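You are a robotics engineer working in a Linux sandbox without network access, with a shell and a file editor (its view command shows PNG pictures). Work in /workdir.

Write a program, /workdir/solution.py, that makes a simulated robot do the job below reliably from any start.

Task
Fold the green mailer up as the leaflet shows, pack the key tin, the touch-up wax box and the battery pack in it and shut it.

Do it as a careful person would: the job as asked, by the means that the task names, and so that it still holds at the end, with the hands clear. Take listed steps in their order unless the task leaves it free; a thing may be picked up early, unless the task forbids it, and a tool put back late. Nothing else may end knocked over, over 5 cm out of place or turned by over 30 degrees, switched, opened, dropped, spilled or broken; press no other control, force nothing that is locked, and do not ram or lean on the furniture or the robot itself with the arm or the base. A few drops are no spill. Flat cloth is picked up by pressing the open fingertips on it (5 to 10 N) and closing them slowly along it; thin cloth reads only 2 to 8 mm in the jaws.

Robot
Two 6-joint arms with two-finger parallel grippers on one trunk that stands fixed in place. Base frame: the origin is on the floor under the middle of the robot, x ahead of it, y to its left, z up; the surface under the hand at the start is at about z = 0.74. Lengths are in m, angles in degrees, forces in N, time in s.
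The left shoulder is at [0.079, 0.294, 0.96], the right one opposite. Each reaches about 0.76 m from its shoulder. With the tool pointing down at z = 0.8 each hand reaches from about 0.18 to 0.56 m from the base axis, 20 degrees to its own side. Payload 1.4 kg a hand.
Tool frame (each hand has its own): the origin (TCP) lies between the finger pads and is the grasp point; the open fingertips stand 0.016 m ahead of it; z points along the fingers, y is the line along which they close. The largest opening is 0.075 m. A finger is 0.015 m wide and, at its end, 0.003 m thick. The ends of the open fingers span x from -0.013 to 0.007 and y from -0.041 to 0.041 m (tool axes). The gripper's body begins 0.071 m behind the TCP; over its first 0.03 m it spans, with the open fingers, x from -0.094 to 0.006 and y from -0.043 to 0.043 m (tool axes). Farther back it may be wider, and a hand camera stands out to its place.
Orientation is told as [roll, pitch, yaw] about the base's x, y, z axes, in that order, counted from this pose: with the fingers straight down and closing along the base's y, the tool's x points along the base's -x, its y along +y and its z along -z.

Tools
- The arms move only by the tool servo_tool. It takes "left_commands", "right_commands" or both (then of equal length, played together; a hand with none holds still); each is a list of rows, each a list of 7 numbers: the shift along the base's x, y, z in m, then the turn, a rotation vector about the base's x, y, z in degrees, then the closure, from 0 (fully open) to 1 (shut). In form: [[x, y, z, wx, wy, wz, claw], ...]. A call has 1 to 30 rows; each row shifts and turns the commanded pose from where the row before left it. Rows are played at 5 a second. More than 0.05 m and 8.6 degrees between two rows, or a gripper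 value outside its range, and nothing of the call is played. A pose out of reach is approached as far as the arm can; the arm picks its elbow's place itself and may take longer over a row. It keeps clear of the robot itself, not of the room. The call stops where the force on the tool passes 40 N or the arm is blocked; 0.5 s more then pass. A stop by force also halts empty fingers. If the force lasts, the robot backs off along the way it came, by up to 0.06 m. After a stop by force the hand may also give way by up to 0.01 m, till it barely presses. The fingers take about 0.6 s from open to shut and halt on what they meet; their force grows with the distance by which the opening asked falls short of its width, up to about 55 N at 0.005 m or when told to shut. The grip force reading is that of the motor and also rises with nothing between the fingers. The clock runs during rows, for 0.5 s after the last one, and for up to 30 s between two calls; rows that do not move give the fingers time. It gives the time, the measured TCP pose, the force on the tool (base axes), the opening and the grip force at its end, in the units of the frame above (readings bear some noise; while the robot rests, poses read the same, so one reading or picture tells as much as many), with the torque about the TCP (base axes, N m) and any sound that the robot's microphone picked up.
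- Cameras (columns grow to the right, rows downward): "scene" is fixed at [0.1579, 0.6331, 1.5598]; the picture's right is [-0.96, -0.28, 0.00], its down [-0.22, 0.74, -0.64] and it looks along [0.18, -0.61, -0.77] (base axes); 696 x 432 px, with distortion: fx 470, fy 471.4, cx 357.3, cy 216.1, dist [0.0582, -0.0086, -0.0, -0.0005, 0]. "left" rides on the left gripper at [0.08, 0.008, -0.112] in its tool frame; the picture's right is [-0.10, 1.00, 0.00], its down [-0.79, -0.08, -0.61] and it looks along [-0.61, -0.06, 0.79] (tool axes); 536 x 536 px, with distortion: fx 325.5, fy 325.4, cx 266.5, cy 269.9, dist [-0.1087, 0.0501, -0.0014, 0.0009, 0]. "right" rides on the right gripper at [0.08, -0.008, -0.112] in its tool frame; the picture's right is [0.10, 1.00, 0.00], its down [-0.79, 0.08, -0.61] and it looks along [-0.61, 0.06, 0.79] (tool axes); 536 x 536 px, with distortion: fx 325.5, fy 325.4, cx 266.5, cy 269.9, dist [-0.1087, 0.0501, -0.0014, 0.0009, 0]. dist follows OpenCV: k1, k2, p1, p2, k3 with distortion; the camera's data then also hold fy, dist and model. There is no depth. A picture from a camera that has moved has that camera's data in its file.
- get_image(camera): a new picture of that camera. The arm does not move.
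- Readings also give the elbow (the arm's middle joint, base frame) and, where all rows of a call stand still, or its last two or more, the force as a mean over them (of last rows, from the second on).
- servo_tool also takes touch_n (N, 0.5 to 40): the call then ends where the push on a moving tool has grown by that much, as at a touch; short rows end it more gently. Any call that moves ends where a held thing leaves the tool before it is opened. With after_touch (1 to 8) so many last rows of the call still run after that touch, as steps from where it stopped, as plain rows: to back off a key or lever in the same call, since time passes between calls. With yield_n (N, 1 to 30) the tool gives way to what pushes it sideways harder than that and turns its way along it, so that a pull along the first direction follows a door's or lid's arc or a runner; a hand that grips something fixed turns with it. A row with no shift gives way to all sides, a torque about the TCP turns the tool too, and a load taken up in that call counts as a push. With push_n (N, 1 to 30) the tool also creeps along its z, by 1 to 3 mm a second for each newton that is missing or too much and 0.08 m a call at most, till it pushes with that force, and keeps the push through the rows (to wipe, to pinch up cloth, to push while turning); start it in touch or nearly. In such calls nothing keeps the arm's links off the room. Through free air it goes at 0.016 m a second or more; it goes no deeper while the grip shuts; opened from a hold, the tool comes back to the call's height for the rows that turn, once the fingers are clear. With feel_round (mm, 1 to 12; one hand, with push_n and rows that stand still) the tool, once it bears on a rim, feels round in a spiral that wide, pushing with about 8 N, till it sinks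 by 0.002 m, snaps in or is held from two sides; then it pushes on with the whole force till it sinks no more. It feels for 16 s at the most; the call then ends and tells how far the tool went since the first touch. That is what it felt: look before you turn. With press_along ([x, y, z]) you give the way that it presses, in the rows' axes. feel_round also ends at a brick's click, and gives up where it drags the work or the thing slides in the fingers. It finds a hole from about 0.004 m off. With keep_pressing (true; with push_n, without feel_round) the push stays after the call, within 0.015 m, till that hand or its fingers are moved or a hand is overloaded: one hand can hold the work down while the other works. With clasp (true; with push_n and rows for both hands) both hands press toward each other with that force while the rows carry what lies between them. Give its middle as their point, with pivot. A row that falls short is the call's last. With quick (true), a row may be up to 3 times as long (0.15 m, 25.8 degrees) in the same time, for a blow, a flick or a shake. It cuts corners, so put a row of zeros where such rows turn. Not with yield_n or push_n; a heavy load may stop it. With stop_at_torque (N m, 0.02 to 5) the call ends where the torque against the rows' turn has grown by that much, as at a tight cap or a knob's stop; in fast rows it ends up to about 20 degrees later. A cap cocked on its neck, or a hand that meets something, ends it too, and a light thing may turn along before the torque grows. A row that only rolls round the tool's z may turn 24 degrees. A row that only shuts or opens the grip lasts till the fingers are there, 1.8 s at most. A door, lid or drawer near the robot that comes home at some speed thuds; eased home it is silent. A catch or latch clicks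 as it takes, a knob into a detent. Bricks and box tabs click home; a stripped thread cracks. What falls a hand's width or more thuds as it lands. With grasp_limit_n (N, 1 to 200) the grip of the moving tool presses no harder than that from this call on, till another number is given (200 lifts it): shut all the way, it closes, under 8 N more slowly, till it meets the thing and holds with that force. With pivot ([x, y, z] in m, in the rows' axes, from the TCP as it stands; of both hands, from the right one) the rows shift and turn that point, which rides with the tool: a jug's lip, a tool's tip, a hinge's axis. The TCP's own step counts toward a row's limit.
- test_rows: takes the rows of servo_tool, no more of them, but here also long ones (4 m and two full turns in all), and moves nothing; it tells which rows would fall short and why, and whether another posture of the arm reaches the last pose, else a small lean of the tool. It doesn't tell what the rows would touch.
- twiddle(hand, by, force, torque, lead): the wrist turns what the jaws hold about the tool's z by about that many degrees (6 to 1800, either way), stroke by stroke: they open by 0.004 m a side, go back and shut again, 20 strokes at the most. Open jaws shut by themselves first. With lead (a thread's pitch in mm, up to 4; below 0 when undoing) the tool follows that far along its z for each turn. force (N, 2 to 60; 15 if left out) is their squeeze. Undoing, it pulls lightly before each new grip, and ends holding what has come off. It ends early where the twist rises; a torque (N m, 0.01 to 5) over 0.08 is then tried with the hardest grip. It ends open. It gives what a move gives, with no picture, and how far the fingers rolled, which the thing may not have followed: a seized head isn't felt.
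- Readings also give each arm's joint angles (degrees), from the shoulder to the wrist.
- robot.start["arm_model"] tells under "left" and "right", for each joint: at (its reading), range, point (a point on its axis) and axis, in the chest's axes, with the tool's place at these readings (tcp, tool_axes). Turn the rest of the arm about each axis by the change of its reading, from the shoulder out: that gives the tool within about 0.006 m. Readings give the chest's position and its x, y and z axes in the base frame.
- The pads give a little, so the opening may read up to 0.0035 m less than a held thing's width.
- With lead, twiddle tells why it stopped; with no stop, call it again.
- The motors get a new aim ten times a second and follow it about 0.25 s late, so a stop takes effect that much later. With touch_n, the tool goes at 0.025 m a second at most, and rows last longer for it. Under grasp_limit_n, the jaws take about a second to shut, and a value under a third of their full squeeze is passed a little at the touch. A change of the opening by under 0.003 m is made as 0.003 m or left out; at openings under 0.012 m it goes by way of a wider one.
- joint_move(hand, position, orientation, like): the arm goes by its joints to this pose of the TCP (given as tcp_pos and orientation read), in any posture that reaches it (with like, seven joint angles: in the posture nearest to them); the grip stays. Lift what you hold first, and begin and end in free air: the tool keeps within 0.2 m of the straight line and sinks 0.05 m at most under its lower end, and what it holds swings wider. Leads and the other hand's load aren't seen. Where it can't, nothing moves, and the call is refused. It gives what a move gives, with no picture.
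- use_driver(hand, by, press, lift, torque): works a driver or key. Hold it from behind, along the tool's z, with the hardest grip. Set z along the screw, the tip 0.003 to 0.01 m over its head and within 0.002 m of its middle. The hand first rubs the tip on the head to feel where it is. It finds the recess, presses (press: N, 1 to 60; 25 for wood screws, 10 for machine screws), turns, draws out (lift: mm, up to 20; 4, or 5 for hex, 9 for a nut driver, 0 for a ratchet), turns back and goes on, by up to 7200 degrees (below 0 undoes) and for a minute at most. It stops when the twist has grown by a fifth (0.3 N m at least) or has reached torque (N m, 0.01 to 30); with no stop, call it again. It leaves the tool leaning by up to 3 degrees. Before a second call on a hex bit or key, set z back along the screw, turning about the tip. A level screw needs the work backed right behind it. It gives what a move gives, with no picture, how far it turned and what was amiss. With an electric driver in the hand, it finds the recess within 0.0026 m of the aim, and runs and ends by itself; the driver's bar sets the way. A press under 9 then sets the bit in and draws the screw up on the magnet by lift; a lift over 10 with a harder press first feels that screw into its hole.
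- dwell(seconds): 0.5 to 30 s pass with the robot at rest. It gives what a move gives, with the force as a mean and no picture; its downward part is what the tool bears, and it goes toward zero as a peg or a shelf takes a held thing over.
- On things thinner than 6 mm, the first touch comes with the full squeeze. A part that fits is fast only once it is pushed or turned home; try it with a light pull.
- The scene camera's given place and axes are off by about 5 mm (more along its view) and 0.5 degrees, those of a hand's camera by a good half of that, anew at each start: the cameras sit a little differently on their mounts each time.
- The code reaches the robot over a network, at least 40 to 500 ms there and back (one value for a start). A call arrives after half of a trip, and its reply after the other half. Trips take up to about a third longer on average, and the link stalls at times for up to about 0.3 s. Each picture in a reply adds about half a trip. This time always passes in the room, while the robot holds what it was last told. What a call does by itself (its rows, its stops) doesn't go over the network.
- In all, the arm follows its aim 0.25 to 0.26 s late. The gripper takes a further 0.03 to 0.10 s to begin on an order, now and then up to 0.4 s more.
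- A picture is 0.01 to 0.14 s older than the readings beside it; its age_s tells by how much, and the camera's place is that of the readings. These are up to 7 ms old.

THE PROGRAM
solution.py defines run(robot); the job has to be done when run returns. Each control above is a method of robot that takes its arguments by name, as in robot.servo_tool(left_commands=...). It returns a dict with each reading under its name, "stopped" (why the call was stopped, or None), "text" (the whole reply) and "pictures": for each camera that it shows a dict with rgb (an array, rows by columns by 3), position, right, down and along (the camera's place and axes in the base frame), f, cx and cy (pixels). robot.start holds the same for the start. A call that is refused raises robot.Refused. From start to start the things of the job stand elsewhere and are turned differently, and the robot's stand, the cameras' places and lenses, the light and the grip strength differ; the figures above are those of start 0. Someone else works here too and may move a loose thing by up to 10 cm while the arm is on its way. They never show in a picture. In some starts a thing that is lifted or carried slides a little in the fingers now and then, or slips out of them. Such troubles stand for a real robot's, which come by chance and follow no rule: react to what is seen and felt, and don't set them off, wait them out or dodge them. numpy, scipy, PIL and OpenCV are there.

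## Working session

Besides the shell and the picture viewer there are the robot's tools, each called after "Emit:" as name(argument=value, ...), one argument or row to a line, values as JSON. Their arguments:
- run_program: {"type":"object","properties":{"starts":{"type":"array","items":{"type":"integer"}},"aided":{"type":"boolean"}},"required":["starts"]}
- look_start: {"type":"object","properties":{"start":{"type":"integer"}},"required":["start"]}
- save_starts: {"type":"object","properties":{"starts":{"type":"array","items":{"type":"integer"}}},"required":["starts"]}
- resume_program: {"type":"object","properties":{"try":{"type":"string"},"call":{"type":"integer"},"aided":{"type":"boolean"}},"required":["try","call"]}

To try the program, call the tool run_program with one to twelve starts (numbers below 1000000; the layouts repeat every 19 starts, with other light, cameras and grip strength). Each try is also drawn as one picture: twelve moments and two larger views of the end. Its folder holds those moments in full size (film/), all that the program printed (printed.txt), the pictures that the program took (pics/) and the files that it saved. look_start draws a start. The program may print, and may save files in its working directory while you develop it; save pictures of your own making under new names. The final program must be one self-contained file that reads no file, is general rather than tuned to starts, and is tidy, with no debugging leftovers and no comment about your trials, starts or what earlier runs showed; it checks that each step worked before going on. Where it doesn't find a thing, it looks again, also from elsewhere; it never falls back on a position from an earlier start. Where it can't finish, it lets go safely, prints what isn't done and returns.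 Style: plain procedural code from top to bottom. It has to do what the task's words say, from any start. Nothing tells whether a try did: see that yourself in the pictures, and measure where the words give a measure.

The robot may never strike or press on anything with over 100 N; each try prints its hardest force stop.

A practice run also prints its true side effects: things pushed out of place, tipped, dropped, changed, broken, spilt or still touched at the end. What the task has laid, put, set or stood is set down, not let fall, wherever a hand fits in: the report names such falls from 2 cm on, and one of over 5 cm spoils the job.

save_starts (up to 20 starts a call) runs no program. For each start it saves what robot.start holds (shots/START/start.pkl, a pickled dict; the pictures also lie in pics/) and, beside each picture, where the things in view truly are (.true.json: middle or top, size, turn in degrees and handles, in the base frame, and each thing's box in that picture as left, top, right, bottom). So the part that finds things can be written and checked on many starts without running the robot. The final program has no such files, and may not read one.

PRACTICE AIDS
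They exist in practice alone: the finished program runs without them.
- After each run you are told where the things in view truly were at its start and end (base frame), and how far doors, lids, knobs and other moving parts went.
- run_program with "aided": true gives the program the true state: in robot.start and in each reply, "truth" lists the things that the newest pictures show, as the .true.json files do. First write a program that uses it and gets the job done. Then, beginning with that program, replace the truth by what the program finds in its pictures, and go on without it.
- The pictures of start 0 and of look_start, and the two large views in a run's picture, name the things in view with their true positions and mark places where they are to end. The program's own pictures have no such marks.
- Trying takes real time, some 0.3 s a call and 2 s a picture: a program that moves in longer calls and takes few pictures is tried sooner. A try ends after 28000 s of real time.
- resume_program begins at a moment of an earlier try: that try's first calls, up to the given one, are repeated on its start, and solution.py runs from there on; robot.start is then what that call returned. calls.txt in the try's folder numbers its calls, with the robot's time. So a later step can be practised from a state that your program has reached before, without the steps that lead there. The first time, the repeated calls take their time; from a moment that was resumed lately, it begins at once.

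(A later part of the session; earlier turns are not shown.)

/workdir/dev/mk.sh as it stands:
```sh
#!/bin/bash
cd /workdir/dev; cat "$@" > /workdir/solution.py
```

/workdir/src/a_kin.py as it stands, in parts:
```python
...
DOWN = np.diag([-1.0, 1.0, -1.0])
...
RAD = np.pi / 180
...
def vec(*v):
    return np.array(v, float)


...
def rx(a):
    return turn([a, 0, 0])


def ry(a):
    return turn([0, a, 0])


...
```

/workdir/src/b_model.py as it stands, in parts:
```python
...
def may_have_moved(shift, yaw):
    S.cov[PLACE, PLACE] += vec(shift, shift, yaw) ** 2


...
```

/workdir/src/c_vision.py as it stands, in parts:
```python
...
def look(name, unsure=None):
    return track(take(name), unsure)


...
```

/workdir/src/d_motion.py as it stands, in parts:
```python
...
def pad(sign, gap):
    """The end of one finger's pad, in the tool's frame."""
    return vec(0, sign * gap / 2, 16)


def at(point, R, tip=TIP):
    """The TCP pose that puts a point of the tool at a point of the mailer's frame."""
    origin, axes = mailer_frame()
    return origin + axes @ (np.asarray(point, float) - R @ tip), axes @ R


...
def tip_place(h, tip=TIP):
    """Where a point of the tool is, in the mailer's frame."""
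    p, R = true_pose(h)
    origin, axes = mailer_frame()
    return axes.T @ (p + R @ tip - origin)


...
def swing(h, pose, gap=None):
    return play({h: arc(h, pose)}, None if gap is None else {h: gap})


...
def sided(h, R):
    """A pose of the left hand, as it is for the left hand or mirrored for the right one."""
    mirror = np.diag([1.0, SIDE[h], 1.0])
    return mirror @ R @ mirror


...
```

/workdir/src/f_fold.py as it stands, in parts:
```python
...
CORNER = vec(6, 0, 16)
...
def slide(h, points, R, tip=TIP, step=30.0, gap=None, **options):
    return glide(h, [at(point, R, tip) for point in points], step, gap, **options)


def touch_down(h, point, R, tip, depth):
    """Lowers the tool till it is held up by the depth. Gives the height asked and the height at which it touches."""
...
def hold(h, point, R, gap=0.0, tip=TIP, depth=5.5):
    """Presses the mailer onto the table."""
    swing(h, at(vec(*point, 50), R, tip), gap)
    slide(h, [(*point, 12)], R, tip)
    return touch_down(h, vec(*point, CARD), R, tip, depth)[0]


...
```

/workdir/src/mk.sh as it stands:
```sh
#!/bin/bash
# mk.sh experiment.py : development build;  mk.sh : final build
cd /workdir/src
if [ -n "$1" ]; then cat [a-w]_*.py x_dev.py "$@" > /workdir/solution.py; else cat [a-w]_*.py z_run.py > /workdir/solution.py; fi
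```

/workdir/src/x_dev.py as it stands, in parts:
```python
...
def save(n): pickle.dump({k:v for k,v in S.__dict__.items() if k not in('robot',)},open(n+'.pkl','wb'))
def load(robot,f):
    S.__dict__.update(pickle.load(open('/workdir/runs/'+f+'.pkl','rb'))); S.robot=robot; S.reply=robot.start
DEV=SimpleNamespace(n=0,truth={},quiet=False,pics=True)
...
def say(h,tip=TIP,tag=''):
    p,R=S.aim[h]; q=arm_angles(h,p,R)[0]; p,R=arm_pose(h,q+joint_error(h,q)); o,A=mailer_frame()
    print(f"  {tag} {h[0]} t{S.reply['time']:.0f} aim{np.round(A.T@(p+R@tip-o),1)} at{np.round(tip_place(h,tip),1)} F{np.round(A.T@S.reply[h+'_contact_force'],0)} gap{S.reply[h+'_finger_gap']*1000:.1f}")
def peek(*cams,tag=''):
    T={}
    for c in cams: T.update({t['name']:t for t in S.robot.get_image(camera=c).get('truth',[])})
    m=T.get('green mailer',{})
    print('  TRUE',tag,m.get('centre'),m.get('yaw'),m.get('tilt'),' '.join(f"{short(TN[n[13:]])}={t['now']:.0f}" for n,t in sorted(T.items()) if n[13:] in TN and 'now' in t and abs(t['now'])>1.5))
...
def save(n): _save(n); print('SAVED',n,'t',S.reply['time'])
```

```bash
cd /workdir; cat src/f_fold.py; cat src/x_dev.py; cat src/dry.py; cat src/e1.py src/e2.py; cat runs/020_start3/calls.txt | head -60
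```

```text
# ---------------------------------------------------------------- folding

CARD = 2 * HALF_CARD
CORNER = vec(6, 0, 16)


def spot(h, x, y, z):
    """A point for the left hand, as it is for the left hand or mirrored for the right one."""
    return vec(x, y * SIDE[h], z)


def slide(h, points, R, tip=TIP, step=30.0, gap=None, **options):
    return glide(h, [at(point, R, tip) for point in points], step, gap, **options)


def touch_down(h, point, R, tip, depth):
    """Lowers the tool till it is held up by the depth. Gives the height asked and the height at which it touches."""
    asked = point[2] - depth
    for _ in range(4):
        slide(h, [(*point[:2], asked)], R, tip, 4)
        height = tip_place(h, tip)[2]
        if height - asked > depth - 1:
            return asked, height + 0.2 * (height - asked - 1)
        asked -= max(2.0, depth - (height - asked))
    raise Trouble("the %s hand found nothing to press on" % h)


def hold(h, point, R, gap=0.0, tip=TIP, depth=5.5):
    """Presses the mailer onto the table."""
    swing(h, at(vec(*point, 50), R, tip), gap)
    slide(h, [(*point, 12)], R, tip)
    return touch_down(h, vec(*point, CARD), R, tip, depth)[0]


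def let_go(h, height=60.0):
    p, R = true_pose(h)
    glide(h, [(p + [0, 0, 3], R), (p + [0, 0, height], R)], 20)


def drag(goal):
    """Slides the mailer to its place with a fingertip of each hand. The card follows only in part, so it looks again."""
    R = {h: sided(h, rz(-25) @ ry(-14) @ rx(-14) @ DOWN) for h in HANDS}
    for _ in range(8):
        left_to_go = goal - S.x[PLACE]
        if np.hypot(*left_to_go[:2]) < 10 and abs(left_to_go[2]) < 2.5:
            return
        origin, axes = mailer_frame()
        starts, shifts, heights = {}, {}, {}
        for h in HANDS:
            starts[h] = axes.T @ spot(h, 30 if origin[0] < 300 else 0, 90, 0)
            shifts[h] = 1.35 * (rz(left_to_go[2]) @ starts[h] + axes.T @ [*left_to_go[:2], 0] - starts[h])
            shifts[h] += 9 * unit(shifts[h]) * min(1, np.linalg.norm(shifts[h]) / 8)
        share = min(1, 90 / max(np.linalg.norm(shift) for shift in shifts.values()))
        for h in HANDS:
            heights[h] = hold(h, starts[h][:2], axes.T @ R[h], depth=4)
        play({h: line(h, [at(starts[h] + shifts[h] * share * k / 12 + [0, 0, heights[h]], axes.T @ R[h])
                          for k in range(1, 13)]) for h in HANDS})
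        moved = [tip_place(h) - starts[h] for h in HANDS]
        play({h: line(h, [at(vec(*tip_place(h)[:2], z), axes.T @ R[h]) for z in (heights[h], 90)]) for h in HANDS})
        step = 0.65 * vec(*(axes @ (moved[0] + moved[1]) / 2)[:2], (axes @ (moved[1] - moved[0]))[0] / 180 / RAD)
        S.x[PLACE] += step
        may_have_moved(3 + 0.25 * np.hypot(*step[:2]), 1 + 0.25 * abs(step[2]))
        for name in ("scene", *HANDS):
            look(name)


def pry_up(h, hinge, out, length, R, finger, top, gap=40.0):
    """Raises a flat panel by the grip of one pad on its edge, then pushes it on from below."""
    tip, out = pad(finger, gap) + [6, 0, 0], vec(*out, 0)
    hinge = vec(*hinge, 0)
    swing(h, at(hinge + out * (length + 9) + [0, 0, 50], R, tip), gap)
    slide(h, [hinge + out * (length + 9) + [0, 0, 12]], R, tip)
    may_have_moved(1.5, 0.5)
    look(h)
    level = touch_down(h, hinge + out * (length + 6), R, tip, 3)[1]
    say(h, tip, 'level %.1f' % level)
    slide(h, [hinge + out * (length + 6) + [0, 0, level - 0.5], hinge + out * (length - 10) + [0, 0, level - 0.5]], R, tip, 4)
    say(h, tip)
    for a in (12, 24, 35):
        slide(h, [hinge + out * (length * np.cos(a * RAD) - 10) + [0, 0, level - 1.5 + length * np.sin(a * RAD)]], R, tip, 3)
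        say(h, tip); peek(h)
    for y in (0.5, 0.35, top):
        slide(h, [hinge + out * (length * y) + [0, 0, level - 1.5 + length * np.sin(35 * RAD)]], R, tip, 3)
        say(h, tip); peek(h)
    slide(h, [hinge + out * (length + 12) + [0, 0, 35], hinge + out * (length + 12) + [0, 0, 80]], R, tip)


# ---------------------------------------------------------------- development only
import pickle, os
np.set_printoptions(precision=2,suppress=True,linewidth=190)
TN={'front wall':'front','back wall':'back','lid':'lid','tuck flap':'flap'}
for a in HANDS:
    for k,v in {'front ear':'front ear','back ear':'back ear','outer wall':'outer','wall top':'top','inner wall':'inner','lid wing':'wing'}.items(): TN[a+' '+k]=a+' '+v
def short(n): return n if ' ' not in n else n[0].upper()+''.join(w[0] for w in n.split()[1:]) if 'ear' in n else n[0].upper()+n.split()[1][:3]
def overlay(shot,scale=1):
    im=(255*(np.clip(shot.rgb,0,255)/255)**.75*(.6+.4*shot.clear[...,None])).astype(np.uint8)
    im=cv2.resize(im,None,fx=scale,fy=scale)
    px,ac,pan,J=visible_edges(shot,S.x,np.ones(len(NAMES),bool))
    if len(px):
        ok=edge_profile(shot,px,ac,1)[0].max(1)>.45
        for p,o in zip(px,ok): cv2.circle(im,tuple(np.rint((p+.5)*scale-.5).astype(int)),1,(255,255,0) if o else (255,0,0),-1)
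    return im if shot.name=='scene' else im[::-1,::-1][int(100*scale):]
def save(n): pickle.dump({k:v for k,v in S.__dict__.items() if k not in('robot',)},open(n+'.pkl','wb'))
def load(robot,f):
    S.__dict__.update(pickle.load(open('/workdir/runs/'+f+'.pkl','rb'))); S.robot=robot; S.reply=robot.start
DEV=SimpleNamespace(n=0,truth={},quiet=False,pics=True)
_make,_track,_play=make_shot,track,play
def make_shot(reply,name):
    DEV.truth={t['name']:t for t in reply.get('truth',[])}; DEV.reply=reply
    return _make(reply,name)
def track(shot,unsure=None):
    x0=S.x.copy(); c0=S.cov.copy(); h=shot.name
    tip=lambda: tip_place(h) if h in HANDS else S.x[:3].copy()
    a=tip(); f,s=_track(shot,unsure); DEV.n+=1
    T={TN[n[13:]]:t['now'] for n,t in DEV.truth.items() if n[13:] in TN and 'now' in t}; m=DEV.truth.get('green mailer')
    txt=' '.join(f"{short(n)}={angle(n):.0f}"+(f"/{T[n]:.0f}" if n in T and abs(T[n]-angle(n))>1.5 else '') for n in NAMES[1:] if n in T and (abs(T[n]-x0[ANGLE[n]])>2.5 or abs(angle(n)-x0[ANGLE[n]])>2.5 or n in(unsure or{})) or n not in T and n in (unsure or {}))
    if not DEV.quiet: print(f" #{DEV.n} {h[0]} t{S.reply['time']:.0f} {sum(f.values()):.0f}/{sum(s.values()):.0f} d{np.round(tip()-a,1)} box{np.round(S.x[:3],0)}"+(f" T[{m['centre'][0]*1000:.0f} {m['centre'][1]*1000:.0f} {m['yaw']+90:.0f}]"+(f" tilt{m['tilt']}" if m['tilt'] else '') if m else ''),txt)
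    if DEV.pics:
        cv2.imwrite(f'o{DEV.n:03d}.jpg',overlay(shot)[...,::-1])
        pickle.dump((x0,c0,dict(S.seen_at),{k:v for k,v in S.reply.items() if k!='pictures'},shot.lens,h,unsure,DEV.truth),open(f'o{DEV.n:03d}.pkl','wb'))
    return f,s
def play(paths,gaps=None,**o):
    ok=_play(paths,gaps,**o); r=S.reply
    extra={k:v for k,v in r.items() if k not in S.robot.start and k not in('truth',) and 'allow a turn' not in k}
    if not ok or extra: print(' !!',r['time'],r['stopped'],str(extra)[:260])
    return ok
def say(h,tip=TIP,tag=''):
    p,R=S.aim[h]; q=arm_angles(h,p,R)[0]; p,R=arm_pose(h,q+joint_error(h,q)); o,A=mailer_frame()
    print(f"  {tag} {h[0]} t{S.reply['time']:.0f} aim{np.round(A.T@(p+R@tip-o),1)} at{np.round(tip_place(h,tip),1)} F{np.round(A.T@S.reply[h+'_contact_force'],0)} gap{S.reply[h+'_finger_gap']*1000:.1f}")
def peek(*cams,tag=''):
    T={}
    for c in cams: T.update({t['name']:t for t in S.robot.get_image(camera=c).get('truth',[])})
    m=T.get('green mailer',{})
    print('  TRUE',tag,m.get('centre'),m.get('yaw'),m.get('tilt'),' '.join(f"{short(TN[n[13:]])}={t['now']:.0f}" for n,t in sorted(T.items()) if n[13:] in TN and 'now' in t and abs(t['now'])>1.5))
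_save=save
def save(n): _save(n); print('SAVED',n,'t',S.reply['time'])
"""kinematic dry run of solution.py with clearance log.  dry.py START [-c] [-v]"""
import sys,pickle,json,os,runpy,io,contextlib,traceback,numpy as np
from scipy.spatial import cKDTree,ConvexHull
from scipy.spatial.transform import Rotation
def main(n,coll,verbose):
    os.makedirs('/tmp/dry',exist_ok=True); os.chdir('/tmp/dry')
    g=runpy.run_path('/workdir/solution.py')['run'].__globals__; S=g['S']; H=g['HANDS']; g['DEV'].pics=False; g['DEV'].dry=True
    st=pickle.load(open(f'/workdir/shots/{n}/start.pkl','rb')); T={}
    for c in ['scene','left','right']:
        for t in json.load(open(f'/workdir/shots/{n}/pics/000_{c}.true.json'))['things']: T[t['name']]=t
    g['DEV'].T=T; m=T['green mailer']; log={}
    def bx(x,y,z,d=9):
        G=np.stack(np.meshgrid(*[np.linspace(a,b,max(2,int(abs(b-a)/d)+1)) for a,b in (x,y,z)],indexing='ij'),-1)
        k=np.ones(G.shape[:3],bool); k[1:-1,1:-1,1:-1]=False; return G[k]
    def local(h,gap):
        out={}
        for s,nm in((1,'f+'),(-1,'f-')):
            P=[]
            for z in np.r_[np.arange(16,-20,-3.),np.arange(-20,-72,-5.)]:
                x0=np.interp(-z,[-16,40,66],[-6,-50,-94]); t=np.interp(-z,[-16,0,45,66],[2.5,6,22,22])
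                for x in np.linspace(x0,6,max(3,int((6-x0)/7))): P+=[(x,s*gap/2,z),(x,s*(gap/2+t*np.interp(x,[-94,-20],[.5,1])),z)]
            out[nm]=np.array(P)
        a=np.radians(np.arange(0,360,20)); s=g['SIDE'][h]
        out['body']=np.vstack([bx((-94,6),(-45,45),(-101,-71))]+[np.c_[-44+31*np.cos(a),31*np.sin(a),a*0+z] for z in range(-105,-200,-12)])
        out['cam']=np.vstack([bx((76,102),(-13+8*s,13+8*s),(-134,-108)),bx((-14,80),(-6,6),(-130,-118))])
        return out
    cache={}
    def cloud(h,p,R,gap):
        k=(h,round(gap/2)); cache.setdefault(k,None)
        if cache[k] is None: cache[k]=local(h,2*k[1])
        C={a:b@R.T+p for a,b in cache[k].items()}; q=g['arm_angles'](h,p,R)[0]; _,_,P,ax=g['arm_chain'](h,q); w=p-R@[44,0,166.3]; tb=g['tube']
        C['wrist']=np.vstack([tb(w-30*ax[4],w+90*ax[4],30),tb(w,P[3],34)]); C['fore']=np.vstack([tb(P[3],(P[2]+P[3])/2,38),tb(P[2],(P[2]+P[3])/2,40)]); return C
    def pd(P,V):
        E=np.roll(V,-1,0)-V; d=P[:,None,:2]-V
        t=np.clip((d*E).sum(-1)/(E*E).sum(-1),0,1); e=np.linalg.norm(d-t[...,None]*E,axis=-1).min(1)
        z=np.abs(P[:,2])-1.4
        return np.where(g['inside'](P[:,:2],V),z,np.hypot(e,np.maximum(z,0)))
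    def where():
        fs=[f for f in traceback.extract_stack() if f.filename.endswith('solution.py') and f.name not in('play','_play','glide','swing','set_gap','run','<dictcomp>','slide','hop')] or [f for f in traceback.extract_stack() if f.name=='run']
        return '>'.join(f.name for f in fs[:-1][-1:])+'>'+fs[-1].name+':'+str(fs[-1].lineno)
    class F:
        start=dict(st,truth=list(T.values())); t=0; calls=0; Refused=KeyboardInterrupt
        pose={h:g['read_pose'](st,h) for h in H}; gap={h:75. for h in H}
        def rep(s):
            r={k:v for k,v in st.items() if k!='pictures'}; r['time']=round(s.t,1); s.calls+=1; r['stopped']=None
            for h in H:
                p,R=s.pose[h]; low=min((p+R@[x,y*s.gap[h]/2,16])[2] for x in(-6,6) for y in(-1,1))
                r[h+'_tcp_pos']=list((p+[0,0,max(0,741.5-low)])/1000); r[h+'_orientation']=list(Rotation.from_matrix(R@g['DOWN']).as_euler('xyz',degrees=True)); r[h+'_finger_gap']=s.gap[h]/1000
            return r
        def servo_tool(s,**k):
            rows={h:np.array(k[h+'_commands']) for h in H if h+'_commands' in k}; tag=where(); L=log.setdefault(tag,{})
            for i in range(len(next(iter(rows.values())))):
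                s.t+=.2
                for h,a in rows.items():
                    assert len(a)<=30 and np.linalg.norm(a[i,:3])<.05 and np.linalg.norm(a[i,3:6])<8.6
                    p,R=s.pose[h]; s.pose[h]=p+a[i,:3]*1000,g['turn'](a[i,3:6])@R; s.gap[h]=75*(1-a[i,6])
                    sp=g['arm_angles'](h,*s.pose[h])[1]
                    if sp<4: L[h[0]+' range']=min(L.get(h[0]+' range',99),sp)
                if not coll: continue
                C={h:cloud(h,*s.pose[h],s.gap[h]) for h in H}; Fr=g['panel_frames'](S.x)
                def put(k,d,lim):
                    if d<lim: L[k]=min(L.get(k,99),d)
                put('arms',cKDTree(np.vstack(list(C['left'].values()))).query(np.vstack(list(C['right'].values())),distance_upper_bound=40)[0].min(),32)
                for h in rows:
                    for k2,P in C[h].items():
                        put(f'{h[0]}.{k2}/plate',np.hypot(np.maximum(P[:,0]-165,0),np.maximum(np.maximum(P[:,2]-845,800-P[:,2]),0)).min(),16)
                        if k2[0]!='f' or k2=='fore': put(f'{h[0]}.{k2}/table',P[:,2].min()-740,22)
                        if coll>1 or k2 not in('f+','f-'):
                            for nm,V in zip(g['NAMES'],g['OUTLINES']):
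                                t,R=Fr[nm]; Q=(P-t)@R; Q=Q[np.abs(Q[:,2])<12]
                                if len(Q): put(f'{h[0]}.{k2}/{g["short"](nm)}',pd(Q,V).min(),8 if k2 not in('f+','f-') else 3)
            s.t+=.7; return s.rep()
        def dwell(s,seconds): s.t+=seconds; return s.rep()
        def get_image(s,camera): return {'pictures':{camera:st['pictures'][camera]},'time':s.t}
    g['DEV'].quiet=True
    def track(shot,unsure=None): return {k:50 for k in g['NAMES']},{k:55 for k in g['NAMES']}
    g['track']=track; g['match_blank']=lambda s:(np.array([m['centre'][0]*1000,m['centre'][1]*1000,m['yaw']+90]),1); g['find_fingertips']=lambda s:True; g['peek']=lambda *a,**k:None
    ld=g['load']
    def load(robot,f):
        ld(robot,f); F.pose=dict(S.aim); F.gap={h:75*(1-S.grip[h]) for h in H}; S.x[19:]=0; S.reply=robot.rep()
    g['load']=load
    if os.path.exists('/workdir/src/dry_hooks.py'): exec(open('/workdir/src/dry_hooks.py').read(),g)
    f=F(); buf=io.StringIO()
    try:
        with contextlib.redirect_stdout(buf): g['run'](f)
        print(n,'dry ok',round(f.t),f.calls)
    except Exception as e:
        tb=traceback.extract_tb(e.__traceback__); print(n,repr(e),[(x.name,x.lineno) for x in tb if x.filename.endswith('solution.py')],tb[-1].line[:100])
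    if verbose: print(buf.getvalue())
    else: print(''.join(l+'\n' for l in buf.getvalue().splitlines() if 'ot done' in l),end='')
    for tag,L in log.items():
        if L: print('  ',tag,' '.join(f'{k}:{v:.0f}' for k,v in L.items()))
a=sys.argv[1:]
for n in (range(19) if a[0]=='all' else map(int,a[0].split(','))): main(n,2 if '-f' in a else '-c' in a,'-v' in a)
_corr=correct
def correct(J,miss,spread):
    print('TIPMISS',miss, 'mount',S.x[43:55]); _corr(J,miss,spread); print('after',miss-J@np.linalg.pinv(J,rcond=1e-2)@miss, S.x[43:55])
def run(robot):
    begin(robot); find_blank()
    for h in HANDS: learn_arm(h)
    look('scene'); save('cal')
def run(robot):
    begin(robot); DEV.quiet=True; find_blank(); learn_arm('left'); learn_arm('right'); save('cal'); DEV.quiet=False
    drag(vec(340,0,0))
    save('dragged')
    h='left'; o='right'
    hold(o,(185,-55),sided(o,ry(-30)@rx(-20)@DOWN),tip=CORNER)
    pry_up(h,(190,87.2),(0,1),54,ry(-25)@rx(-9)@DOWN,1,.22)
    look(h,{'left wing':(0,90)})
    let_go(o)
    save('a')
1 1.9 s servo_tool
2 2.1 s get_image
3 5.0 s servo_tool
4 5.2 s get_image
5 7.6 s servo_tool
6 10.7 s servo_tool
7 10.9 s get_image
8 13.2 s servo_tool
9 13.4 s get_image
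10 15.3 s servo_tool
11 15.5 s get_image
12 17.6 s servo_tool
13 17.8 s get_image
14 20.7 s servo_tool
15 20.9 s get_image
16 22.6 s servo_tool
17 22.8 s get_image
18 26.1 s servo_tool
19 28.6 s servo_tool
20 28.9 s get_image
21 31.2 s servo_tool
22 31.4 s get_image
23 33.3 s servo_tool
24 33.6 s get_image
25 35.7 s servo_tool
26 35.9 s get_image
27 38.6 s servo_tool
28 38.8 s get_image
29 40.4 s servo_tool
30 40.7 s get_image
31 44.0 s servo_tool
32 46.5 s servo_tool
33 47.6 s servo_tool
34 49.2 s servo_tool
35 51.5 s servo_tool
36 52.6 s servo_tool
37 54.1 s servo_tool
38 57.3 s servo_tool
39 59.0 s servo_tool
40 59.3 s get_image
41 59.6 s get_image
42 60.0 s get_image
43 61.3 s servo_tool
44 62.4 s servo_tool
45 64.0 s servo_tool
46 65.1 s servo_tool
47 66.2 s servo_tool
48 67.8 s servo_tool
49 70.9 s servo_tool
50 72.6 s servo_tool
51 72.8 s get_image
52 73.2 s get_image
53 73.6 s get_image
54 74.9 s servo_tool
55 76.0 s servo_tool
56 77.6 s servo_tool
57 78.7 s servo_tool
58 79.8 s servo_tool
59 81.3 s servo_tool
60 84.5 s servo_tool
```

View /workdir/start0/pics/000_scene.png

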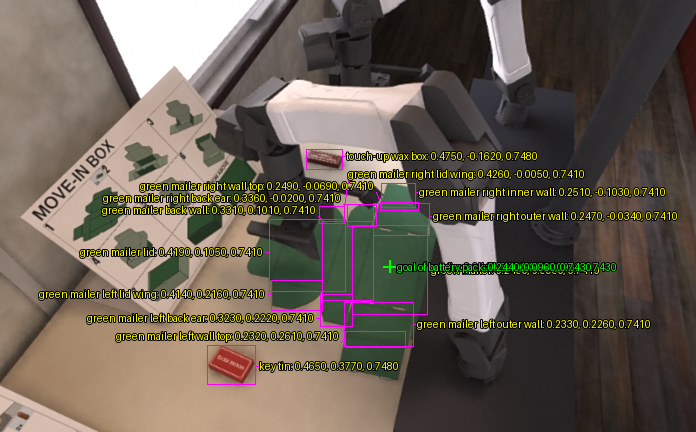

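```bash
cd /workdir; tail -22 runs/020_start3/printed.txt | cut -c1-200; python3 - <<'E'
import json
for n in range(19):
    T={}
    for c in ['scene','left','right']:
        for t in json.load(open(f'shots/{n}/pics/000_{c}.true.json'))['things']: T[t['name']]=t
    m=T['green mailer']; s=f"{n:2d} box {m['centre'][0]*1000:4.0f} {m['centre'][1]*1000:4.0f} {m['yaw']+90:4.0f} |"
    for k in ['key tin','touch-up wax box','battery pack']:
        t=T.get(k); s+=f" {k[:3]} "+(f"{t['centre'][0]*1000:4.0f} {t['centre'][1]*1000:4.0f} {t['yaw']:4.0f}" if t else '   -    -    -')
    print(s)
print(T.keys()); print(T['green mailer left lid wing']); print(T['green mailer left inner wall'])
E
```

```text
 #34 r t141 199/292 d[ 0.3 -0.6 -0. ] box[333.  -4.   6.] T[331 2 6] 
 #35 s t154 259/342 d[-3.9 -1.1  3.8] box[333.  -4.   6.] T[332 2 6] 
 #36 l t154 200/261 d[-0.2 -0.   0. ] box[333.  -4.   6.] T[332 2 6] 
 #37 r t154 207/302 d[ 0.1  0.4 -0. ] box[333.  -4.   6.] T[332 2 6] 
SAVED dragged t 154.3
 #38 l t163 58/75 d[-4.5 -0.5 -0.4] box[335.  -4.   5.] T[334 4 6] 
  level 0.7 l t165 aim[190.  147.2  -3. ] at[188.8 146.6   0.2] F[-8.  3.  7.] gap40.0
   l t167 aim[190.  131.2   0.2] at[190.5 136.8   1.5] F[-6.  5.  2.] gap40.3
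   l t168 aim[190.  130.   10.4] at[191.7 132.3  10.4] F[ 1.  1. -3.] gap40.0
  TRUE  [0.335, 0.004, 0.742] -83.0 0 
   l t170 aim[190.  126.5  21.2] at[191.1 126.3  21. ] F[-0.  0. -2.] gap40.0
  TRUE  [0.335, 0.004, 0.742] -83.0 0 
   l t172 aim[190.  121.4  30.2] at[192.  122.5  30.2] F[ 1.  1. -3.] gap40.0
  TRUE  [0.335, 0.004, 0.742] -83.0 0 
   l t173 aim[190.  114.2  30.2] at[192.8 113.4  33.4] F[-8.  4.  2.] gap40.0
  TRUE  [0.335, 0.004, 0.742] -83.0 0 
   l t175 aim[190.  106.1  30.2] at[192.8 105.1  32.7] F[-4.  2.  1.] gap40.0
  TRUE  [0.335, 0.004, 0.742] -83.0 0 
   l t177 aim[190.   99.1  30.2] at[192.5  96.8  33.1] F[-6.  3.  1.] gap40.0
  TRUE  [0.335, 0.004, 0.742] -83.0 0 
 #39 l t179 74/87 d[-0.1  1.1 -0.1] box[336.  -4.   5.] T[335 4 7] Lwin=1
SAVED a t 180.7
 0 box  240   96    3 | key  465  377   -8 tou  475 -162   -1 bat  265 -217   80
 1 box  419  -79   13 | key  563  252 -163 tou  633 -272  -86 bat  559 -300  115
 2 box  290   26    2 | key  283  321  159 tou  518 -183  160 bat  311 -276  158
 3 box  325   -6   11 | key  537  262 -125 tou  478 -200   99 bat  559 -153 -157
 4 box  251  -54   14 | key  389  256   -6 tou  561 -239  -22 bat  558 -108  126
 5 box  338  -61   14 | key  561  175  -81 tou  254 -253  150 bat  581 -269  -49
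 6 box  410   34    2 | key  649  240  -57 tou  601 -185   -5 bat  487 -248   87
 7 box  284  -75    6 | key  444  263  -27 tou  458 -329 -148 bat  281 -386  176
 8 box  350   72   11 | key  437  300   98 tou  473 -161   15 bat  489 -242  154
 9 box  359  -65  -21 | key  607  198  -10 tou  598 -312 -135 bat  377 -333  -64
10 box  248  -31   13 | key  493  276   50 tou  393 -243 -107 bat  555 -208   45
11 box  280  -23   23 | key  530  272  130 tou  592 -139   19 bat  508 -135   75
12 box  429  -18   15 | key  425  297   59 tou  636 -228    6 bat  340 -290 -138
13 box  474   61  -35 | key  701  202  -72 tou  633 -235  163 bat  516 -231   73
14 box  418   91    4 | key  619  364 -122 tou  583 -169  126 bat  332 -146  -42
15 box  426   31   -8 | key  575  237    2 tou  560 -241   52 bat  501 -328   19
16 box  297  -61  -15 | key  462  174   67 tou  586 -296   82 bat  458 -311 -120
17 box  275   40  -26 | key  507  244  173 tou  524 -217 -100 bat  334 -269 -168
18 box  290   95   -5 | key  507  317 -162 tou  470 -107  175 bat  427 -229 -115
dict_keys(['green mailer', 'key tin', 'green mailer inside', 'touch-up wax box', 'battery pack', 'green mailer right wall top', 'green mailer right outer wall', 'green mailer left back ear', 'green mailer right back ear', 'green mailer right inner wall', 'green mailer left wall top', 'green mailer left outer wall', 'green mailer left inner wall', 'green mailer left lid wing', 'green mailer right front ear', 'green mailer right lid wing'])
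{'name': 'green mailer left lid wing', 'centre': [0.478, 0.191, 0.741], 'handles': [[0.492, 0.213, 0.741]], 'moves': 'turns', 'axis': [1.0, -0.08, 0.0], 'pivot': [0.474, 0.168, 0.741], 'now': 0.0, 'shut_open': [90.0, 0.0], 'box': [416, 224, 474, 287]}
{'name': 'green mailer left inner wall', 'centre': [0.306, 0.294, 0.741], 'handles': [[0.308, 0.317, 0.741]], 'moves': 'turns', 'axis': [1.0, -0.08, 0.0], 'pivot': [0.304, 0.263, 0.741], 'now': 0.0, 'shut_open': [90.0, 0.0]}
```

```bash
cd /workdir/src; cat > e3.py <<'E'
def test_pry(h,hinge,out,length,R,finger,tipx,depth,pre,top,gap=40.0,tag=''):
    tip, out = pad(finger, gap) + [tipx, 0, 0], vec(*out, 0)
    hinge = vec(*hinge, 0)
    swing(h, at(hinge + out * (length + 9) + [0, 0, 30], R, tip), gap)
    slide(h, [hinge + out * (length + 9) + [0, 0, 10]], R, tip)
    may_have_moved(1.5, 0.5)
    look(h,{'left wing':(0,30)})
    asked,level = touch_down(h, hinge + out * (length + 6), R, tip, depth)
    slide(h, [hinge + out * (length - pre) + [0, 0, asked]], R, tip, 4)
    say(h, tip, tag+' level %.1f' % level)
    slide(h, [hinge + out * (length * np.cos(a * RAD) - 9) + [0, 0, level - 2 + length * np.sin(a * RAD)] for a in np.arange(4,top+1,4)], R, tip, 30)
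    say(h, tip); peek(h)
    slide(h, [hinge + out * (length + 12) + [0, 0, 12], hinge + out * (length + 12) + [0, 0, 30]], R, tip)
def run(robot):
    load(robot,'020_start3/cal')
    h='left'; o='right'
    hold(o,(185,-55),sided(o,ry(-25)@rx(-20)@DOWN),tip=CORNER)
    for pitch,roll,depth,pre in ((0,7,3,12),(0,20,3,12),(12,9,3,12),(25,9,3,12),(25,0,3,12),(25,20,3,12),(0,30,3,12)):
        test_pry(h,(190,87.2),(0,1),54,ry(-pitch)@rx(-roll)@DOWN,1,6 if pitch else 0,depth,pre,16,tag=f'P{pitch} R{roll}')
    save('a')
E
./mk.sh e3.py; python3 dry.py 3 -c
```

```text
3 dry ok 64 47
```

Emit:
resume_program(
  try="020_start3",
  call=31,
  aided=true,
)

```text
start 3: the program ran to its end; ended at 113 s after 59 calls; force stops 0; side effects: kit box lid is still touched; picture: runs/021_start3/film.png
truly, at the start (base frame, m): green mailer middle [0.325, -0.006, 0.741], turned -79.0 degrees; key tin middle [0.537, 0.262, 0.748], turned -125.0 degrees; green mailer inside top [0.329, -0.005, 0.743], turned -79.0 degrees; touch-up wax box middle [0.478, -0.2, 0.748], turned 99.0 degrees; battery pack middle [0.559, -0.153, 0.749], turned -157.0 degrees; green mailer left back ear middle [0.39, 0.13, 0.741], turned to 0.0 degrees (shut 90.0, open 0.0); green mailer left wall top middle [0.294, 0.156, 0.741], turned to 0.0 degrees (shut 90.0, open 0.0); green mailer left inner wall middle [0.287, 0.19, 0.741], turned to 0.0 degrees (shut 90.0, open 0.0); green mailer left outer wall middle [0.3, 0.122, 0.741], turned to -0.0 degrees (shut 90.0, open 0.0); green mailer left lid wing middle [0.481, 0.136, 0.741], turned to 0.0 degrees (shut 90.0, open 0.0); green mailer left front ear middle [0.215, 0.096, 0.741], turned to -0.0 degrees (shut 90.0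, open 0.0); green mailer back wall middle [0.414, 0.011, 0.741], turned to -0.0 degrees (shut 90.0, open 0.0); green mailer lid middle [0.501, 0.028, 0.741], turned to -0.0 degrees (shut 90.0, open 0.0); green mailer front wall middle [0.236, -0.023, 0.741], turned to 0.0 degrees (shut 90.0, open 0.0); green mailer tuck flap middle [0.585, 0.044, 0.741], turned to -0.0 degrees (shut 90.0, open 0.0); green mailer right back ear middle [0.435, -0.108, 0.741], turned to 0.0 degrees (shut 90.0, open 0.0)
truly, at the end (base frame, m): green mailer middle [0.326, -0.005, 0.742], turned -79.0 degrees; key tin middle [0.537, 0.262, 0.748], turned -125.0 degrees; green mailer inside top [0.33, -0.004, 0.743], turned -79.0 degrees; battery pack middle [0.559, -0.153, 0.749], turned -157.0 degrees; green mailer right lid wing middle [0.523, -0.079, 0.742], turned to 0.1 degrees (shut 90.0, open 0.0); green mailer lid middle [0.502, 0.029, 0.741], turned to 0.0 degrees (shut 90.0, open 0.0); green mailer left lid wing middle [0.482, 0.137, 0.741], turned to 0.0 degrees (shut 90.0, open 0.0); green mailer tuck flap middle [0.586, 0.045, 0.742], turned to 0.1 degrees (shut 90.0, open 0.0); green mailer back wall middle [0.415, 0.012, 0.741], turned to -0.0 degrees (shut 90.0, open 0.0); green mailer left back ear middle [0.39, 0.131, 0.742], turned to 0.0 degrees (shut 90.0, open 0.0); green mailer right back ear middle [0.436, -0.107, 0.742], turned to 0.0 degrees (shut 90.0, open 0.0); green mailer left outer wall middle [0.301, 0.123, 0.742], turned to -0.0 degrees (shut 90.0, open 0.0); green mailer left wall top middle [0.294, 0.157, 0.742], turned to -0.0 degrees (shut 90.0, open 0.0); green mailer left inner wall middle [0.288, 0.19, 0.742], turned to -0.0 degrees (shut 90.0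, open 0.0); green mailer right inner wall middle [0.363, -0.201, 0.742], turned to -0.0 degrees (shut 90.0, open 0.0); leaflet middle [0.76, 0.067, 0.873], turned -89.0 degrees
truly, parts that move: green mailer left back ear turns from 90 (shut) to 0 (open) degrees: 0 at the start, 0 to 0 on the way, 0 at the end; green mailer left wall top turns from 90 (shut) to 0 (open) degrees: 0 at the start, 0 to 0 on the way, -0 at the end; green mailer left inner wall turns from 90 (shut) to 0 (open) degrees: 0 at the start, 0 to 0 on the way, -0 at the end; green mailer left outer wall turns from 90 (shut) to 0 (open) degrees: -0 at the start, -0 to -0 on the way, -0 at the end; green mailer left lid wing turns from 90 (shut) to 0 (open) degrees: 0 at the start, 0 to 0.5 on the way, 0 at the end; green mailer left front ear turns from 90 (shut) to 0 (open) degrees: -0 at the start, -0 to -0 on the way, -0 at the end; green mailer back wall turns from 90 (shut) to 0 (open) degrees: -0 at the start, -0 to -0 on the way, -0 at the end; green mailer lid turns from 90 (shut) to 0 (open) degrees: -0 at the start, -0 to -0 on the way, 0 at the end
 #1 l t53 40/61 d[-1.4  3.8  2.4] box[328. -13.  10.] T[325 -6 11] Lwin=2/0
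  P0 R7 level 1.8 l t57 aim[190.  129.2  -3. ] at[188.5 142.7   1.3] F[-5.  6.  6.] gap40.3
   l t59 aim[190.  130.1  14.7] at[187.8 135.2  11.9] F[ 2. -1. -3.] gap40.0
  TRUE  [0.325, -0.006, 0.742] -79.0 0 
 #2 l t62 51/75 d[-0.2 -1.2  0.4] box[329. -13.  10.] T[325 -6 11] Lwin=2/0
  P0 R20 level 2.0 l t66 aim[190.  129.2  -3. ] at[188.9 145.3   1.1] F[ 0.  9. 13.] gap40.3
   l t67 aim[190.  130.1  14.9] at[189.7 133.5  11.1] F[ 1.  0. -2.] gap40.0
  TRUE  [0.325, -0.006, 0.742] -79.0 0 
 #3 l t71 51/68 d[-0.5 -0.4  0.2] box[329. -13.  10.] T[325 -5 11] Lwin=2
  P12 R9 level 1.1 l t75 aim[190.  129.2  -3. ] at[187.2 145.9   0.5] F[-5.  7.  9.] gap40.3
   l t76 aim[190.  130.1  14. ] at[190.7 131.   12.8] F[ 0.  0. -3.] gap40.0
  TRUE  [0.325, -0.005, 0.742] -79.0 0 
 #4 l t80 60/74 d[ 0.4 -0.5  0.3] box[329. -13.  10.] T[325 -5 11] Lwin=1
  P25 R9 level 1.0 l t84 aim[190.  129.2  -3. ] at[188.4 145.6   0.3] F[-5.  8. 10.] gap40.3
   l t85 aim[190.  130.1  13.9] at[189.1 131.8  11.1] F[ 1.  0. -3.] gap40.0
  TRUE  [0.325, -0.005, 0.742] -79.0 0 
 #5 l t88 52/65 d[ 0.8  1.6 -0.2] box[329. -14.  10.] T[325 -5 11] Lwin=1
  P25 R0 level 3.3 l t92 aim[190.  129.2  -3. ] at[187.7 146.8   4.6] F[-7.  9. 18.] gap39.4
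   l t94 aim[190.  130.1  16.2] at[189.3 131.7  13.4] F[ 1.  1. -3.] gap40.0
  TRUE  [0.326, -0.005, 0.742] -79.0 0 
 #6 l t98 67/85 d[ 0.4 -0.5  0.8] box[329. -13.  10.] T[326 -5 11] Lwin=1
  P25 R20 level 1.4 l t101 aim[190.  129.2  -3. ] at[187.2 147.2  -0.4] F[-9. 12. 24.] gap40.3
   l t103 aim[190.  130.1  14.3] at[190.7 132.8  12.5] F[-2.  1.  0.] gap40.0
  TRUE  [0.326, -0.005, 0.742] -79.0 0 
 #7 l t107 60/82 d[-0.1 -0.7  0.9] box[329. -13.  10.] T[326 -5 11] Lwin=2
  P0 R30 level 2.2 l t110 aim[190.  129.2  -3. ] at[188.6 140.6   1.3] F[-3.  9. 11.] gap40.3
   l t112 aim[190.  130.1  15.2] at[190.9 131.5  13.2] F[-2. -1. -1.] gap40.0
  TRUE  [0.326, -0.005, 0.742] -79.0 0 
SAVED a t 113.4
```

```bash
cd /workdir/src; cat > e3.py <<'E'
def test_pry(h,hinge,out,length,R,finger,tipx,depth,pre,top,gap=40.0,tag='',diag=False):
    tip, out = pad(finger, gap) + [tipx, 0, 0], vec(*out, 0)
    hinge = vec(*hinge, 0)
    swing(h, at(hinge + out * (length + 7) + [0, 0, 30], R, tip), gap)
    slide(h, [hinge + out * (length + 7) + [0, 0, 10]], R, tip)
    may_have_moved(1.5, 0.5)
    look(h,{'left wing':(0,30)})
    asked,level = touch_down(h, hinge + out * (length + 4), R, tip, depth)
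    slide(h, [hinge + out * (length - pre) + [0, 0, asked]], R, tip, 4)
    say(h, tip, tag+' level %.1f' % level)
    if diag:
        for z in np.arange(asked+1.5,level+3.1,1.5):
            slide(h, [hinge + out * (length - pre) + [0, 0, z]], R, tip, .5); say(h,tip); peek(h)
    else:
        slide(h, [hinge + out * (length - pre) + [0, 0, level+1.5]], R, tip, .5); say(h,tip)
    slide(h, [hinge + out * (length * np.cos(a * RAD) - pre+1) + [0, 0, level - 1 + length * np.sin(a * RAD)] for a in np.arange(4,top+1,2)], R, tip, 30)
    say(h, tip); peek(h)
    slide(h, [hinge + out * (length + 12) + [0, 0, 12], hinge + out * (length + 12) + [0, 0, 30]], R, tip)
def run(robot):
    load(robot,'020_start3/cal'); DEV.quiet=True
    h='left'; o='right'
    hold(o,(185,-55),sided(o,ry(-25)@rx(-20)@DOWN),tip=CORNER)
    for k,(pitch,roll,depth,pre) in enumerate(((0,7,2,13),(0,20,2,13),(12,9,2,13),(25,9,2,13),(25,20,2,13))):
        test_pry(h,(190,87.2),(0,1),54,ry(-pitch)@rx(-roll)@DOWN,1,6 if pitch else 0,depth,pre,16,tag=f'P{pitch} R{roll}',diag=k==0)
E
./mk.sh e3.py; python3 dry.py 3 -c
```

```text
3 dry ok 68 43
```

Emit:
resume_program(
  try="020_start3",
  call=31,
  aided=true,
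)

```text
start 3: the program ran to its end; ended at 117 s after 55 calls; force stops 0; side effects: kit box lid is still touched; picture: runs/022_start3/film.png
truly, at the start (base frame, m): green mailer middle [0.325, -0.006, 0.741], turned -79.0 degrees; key tin middle [0.537, 0.262, 0.748], turned -125.0 degrees; green mailer inside top [0.329, -0.005, 0.743], turned -79.0 degrees; touch-up wax box middle [0.478, -0.2, 0.748], turned 99.0 degrees; battery pack middle [0.559, -0.153, 0.749], turned -157.0 degrees; green mailer left back ear middle [0.39, 0.13, 0.741], turned to 0.0 degrees (shut 90.0, open 0.0); green mailer left wall top middle [0.294, 0.156, 0.741], turned to 0.0 degrees (shut 90.0, open 0.0); green mailer left inner wall middle [0.287, 0.19, 0.741], turned to 0.0 degrees (shut 90.0, open 0.0); green mailer left outer wall middle [0.3, 0.122, 0.741], turned to -0.0 degrees (shut 90.0, open 0.0); green mailer left lid wing middle [0.481, 0.136, 0.741], turned to 0.0 degrees (shut 90.0, open 0.0); green mailer left front ear middle [0.215, 0.096, 0.741], turned to -0.0 degrees (shut 90.0, open 0.0); green mailer back wall middle [0.414, 0.011, 0.741], turned to -0.0 degrees (shut 90.0, open 0.0); green mailer lid middle [0.501, 0.028, 0.741], turned to -0.0 degrees (shut 90.0, open 0.0); green mailer front wall middle [0.236, -0.023, 0.741], turned to 0.0 degrees (shut 90.0, open 0.0); green mailer tuck flap middle [0.585, 0.044, 0.741], turned to -0.0 degrees (shut 90.0, open 0.0); green mailer right back ear middle [0.435, -0.108, 0.741], turned to 0.0 degrees (shut 90.0, open 0.0)
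truly, at the end (base frame, m): green mailer middle [0.326, -0.005, 0.742], turned -79.0 degrees; key tin middle [0.537, 0.262, 0.748], turned -125.0 degrees; green mailer inside top [0.33, -0.004, 0.743], turned -79.0 degrees; touch-up wax box middle [0.478, -0.2, 0.748], turned 99.0 degrees; battery pack middle [0.559, -0.153, 0.749], turned -157.0 degrees; green mailer right lid wing middle [0.524, -0.079, 0.742], turned to 0.1 degrees (shut 90.0, open 0.0); green mailer left lid wing middle [0.482, 0.137, 0.741], turned to 0.0 degrees (shut 90.0, open 0.0); green mailer lid middle [0.502, 0.029, 0.741], turned to 0.0 degrees (shut 90.0, open 0.0); green mailer tuck flap middle [0.586, 0.045, 0.741], turned to 0.0 degrees (shut 90.0, open 0.0); green mailer back wall middle [0.415, 0.012, 0.741], turned to -0.0 degrees (shut 90.0, open 0.0); green mailer left back ear middle [0.391, 0.131, 0.742], turned to 0.0 degrees (shut 90.0, open 0.0); green mailer right back ear middle [0.436, -0.107, 0.742], turned to 0.0 degrees (shut 90.0, open 0.0); green mailer left outer wall middle [0.301, 0.123, 0.742], turned to -0.0 degrees (shut 90.0, open 0.0); green mailer left wall top middle [0.295, 0.157, 0.742], turned to -0.0 degrees (shut 90.0, open 0.0); green mailer right outer wall middle [0.35, -0.133, 0.742], turned to 0.0 degrees (shut 90.0, open 0.0); green mailer left inner wall middle [0.288, 0.191, 0.742], turned to -0.0 degrees (shut 90.0, open 0.0)
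truly, parts that move: green mailer left back ear turns from 90 (shut) to 0 (open) degrees: 0 at the start, 0 to 0 on the way, 0 at the end; green mailer left wall top turns from 90 (shut) to 0 (open) degrees: 0 at the start, 0 to 0 on the way, -0 at the end; green mailer left inner wall turns from 90 (shut) to 0 (open) degrees: 0 at the start, 0 to 0 on the way, -0 at the end; green mailer left outer wall turns from 90 (shut) to 0 (open) degrees: -0 at the start, -0 to -0 on the way, -0 at the end; green mailer left lid wing turns from 90 (shut) to 0 (open) degrees: 0 at the start, 0 to 9.3 on the way, 0 at the end; green mailer left front ear turns from 90 (shut) to 0 (open) degrees: -0 at the start, -0 to -0 on the way, -0 at the end; green mailer back wall turns from 90 (shut) to 0 (open) degrees: -0 at the start, -0 to -0 on the way, -0 at the end; green mailer lid turns from 90 (shut) to 0 (open) degrees: -0 at the start, -0 to -0 on the way, 0 at the end
  P0 R7 level 1.9 l t57 aim[190.  128.2  -2. ] at[188.4 141.    1.3] F[-4.  6.  5.] gap40.3
   l t58 aim[190.  128.2  -0.5] at[188.3 138.    1.6] F[5. 0. 5.] gap40.3
  TRUE  [0.325, -0.006, 0.742] -79.0 0 
   l t60 aim[190.  128.2   1. ] at[188.6 137.9   1.7] F[-7.  5.  1.] gap40.3
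  TRUE  [0.325, -0.006, 0.742] -79.0 0 
   l t62 aim[190.  128.2   2.5] at[188.9 138.    2.5] F[-7.  5.  0.] gap40.3
  TRUE  [0.325, -0.005, 0.742] -79.0 0 
   l t64 aim[190.  128.2   4. ] at[189.  137.7   2.7] F[-3.  4. -1.] gap40.3
  TRUE  [0.325, -0.005, 0.742] -79.0 0 
   l t66 aim[190.  127.1  15.8] at[189.  136.8  11.8] F[ 3.  3. -3.] gap40.3
  TRUE  [0.325, -0.005, 0.742] -79.0 0 Lwin=9
  P0 R20 level 1.8 l t74 aim[190.  128.2  -2. ] at[189.  137.6   1.7] F[-4.  6.  7.] gap40.3
   l t77 aim[190.  128.2   3.3] at[189.8 137.    3.6] F[-5.  5.  0.] gap40.3
   l t79 aim[190.  127.1  15.7] at[188.8 130.7  13.2] F[ 2. -0. -2.] gap40.0
  TRUE  [0.326, -0.005, 0.742] -79.0 0 
  P12 R9 level 1.7 l t86 aim[190.  128.2  -2. ] at[188.1 141.5   1. ] F[-6.  7.  8.] gap40.3
   l t89 aim[190.  128.2   3.2] at[187.8 137.7   2.2] F[-1.  2.  0.] gap40.3
   l t91 aim[190.  127.1  15.5] at[189.7 129.1  14.8] F[ 2. -1. -2.] gap40.0
  TRUE  [0.326, -0.005, 0.742] -79.0 0 
  P25 R9 level 1.4 l t98 aim[190.  128.2  -2. ] at[187.3 144.2   0.3] F[-7.  8.  9.] gap40.3
   l t101 aim[190.  128.2   2.9] at[187.9 138.8   1.5] F[3. 0. 1.] gap40.0
   l t103 aim[190.  127.1  15.3] at[190.8 128.6  15.4] F[ 2. -1. -3.] gap40.0
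  TRUE  [0.326, -0.005, 0.742] -79.0 0 
  P25 R20 level 1.6 l t110 aim[190.  128.2  -2. ] at[187.6 143.    0.5] F[-7. 10. 14.] gap40.3
   l t113 aim[190.  128.2   3.1] at[189.3 136.9   3. ] F[-3.  3.  1.] gap40.3
   l t116 aim[190.  127.1  15.4] at[190.6 128.4  15.2] F[-0. -0. -3.] gap40.0
  TRUE  [0.326, -0.005, 0.742] -79.0 0
```

```bash
cd /workdir/src; cat > e3.py <<'E'
def test_pry(h,hinge,out,length,R,finger,tipx,pre,top,gap=40.0,tag='',step=4):
    tip, out = pad(finger, gap) + [tipx, 0, 0], vec(*out, 0)
    hinge = vec(*hinge, 0)
    swing(h, at(hinge + out * (length + 7) + [0, 0, 30], R, tip), gap)
    slide(h, [hinge + out * (length + 7) + [0, 0, 10]], R, tip)
    may_have_moved(1.5, 0.5)
    look(h,{'left wing':(0,30)})
    asked,level = touch_down(h, hinge + out * (length + 3), R, tip, 2)
    slide(h, [hinge + out * (length - 8) + [0, 0, asked]]+[hinge + out * (length - 8-(pre-8)*k/6) + [0, 0, asked+(level-1.5-asked)*k/6] for k in range(1,7)], R, tip, 4)
    say(h, tip, tag+' level %.1f' % level)
    slide(h, [hinge + out * (length * np.cos(a * RAD) - pre) + [0, 0, level - 1 + length * np.sin(a * RAD)] for a in np.arange(2,top+1,step)], R, tip, 30)
    say(h, tip); peek(h)
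    p=tip_place(h,tip)
    slide(h, [p, hinge + out * (length + 12) + [0, 0, 12], hinge + out * (length + 12) + [0, 0, 30]], R, tip,8)
def run(robot):
    load(robot,'020_start3/cal'); DEV.quiet=True
    h='left'; o='right'
    hold(o,(185,-55),sided(o,ry(-25)@rx(-20)@DOWN),tip=CORNER,depth=9)
    for k,(pitch,roll,pre) in enumerate(((0,1,13),(0,7,26),(0,-5,26),(12,3,26),(25,3,26))):
        test_pry(h,(190,87.2),(0,1),54,ry(-pitch)@rx(-roll)@DOWN,1,6 if pitch else 0,pre,18,tag=f'P{pitch} R{roll} pre{pre}')
E
./mk.sh e3.py; python3 dry.py 3 -c
```

```text
3 dry ok 60 35
```

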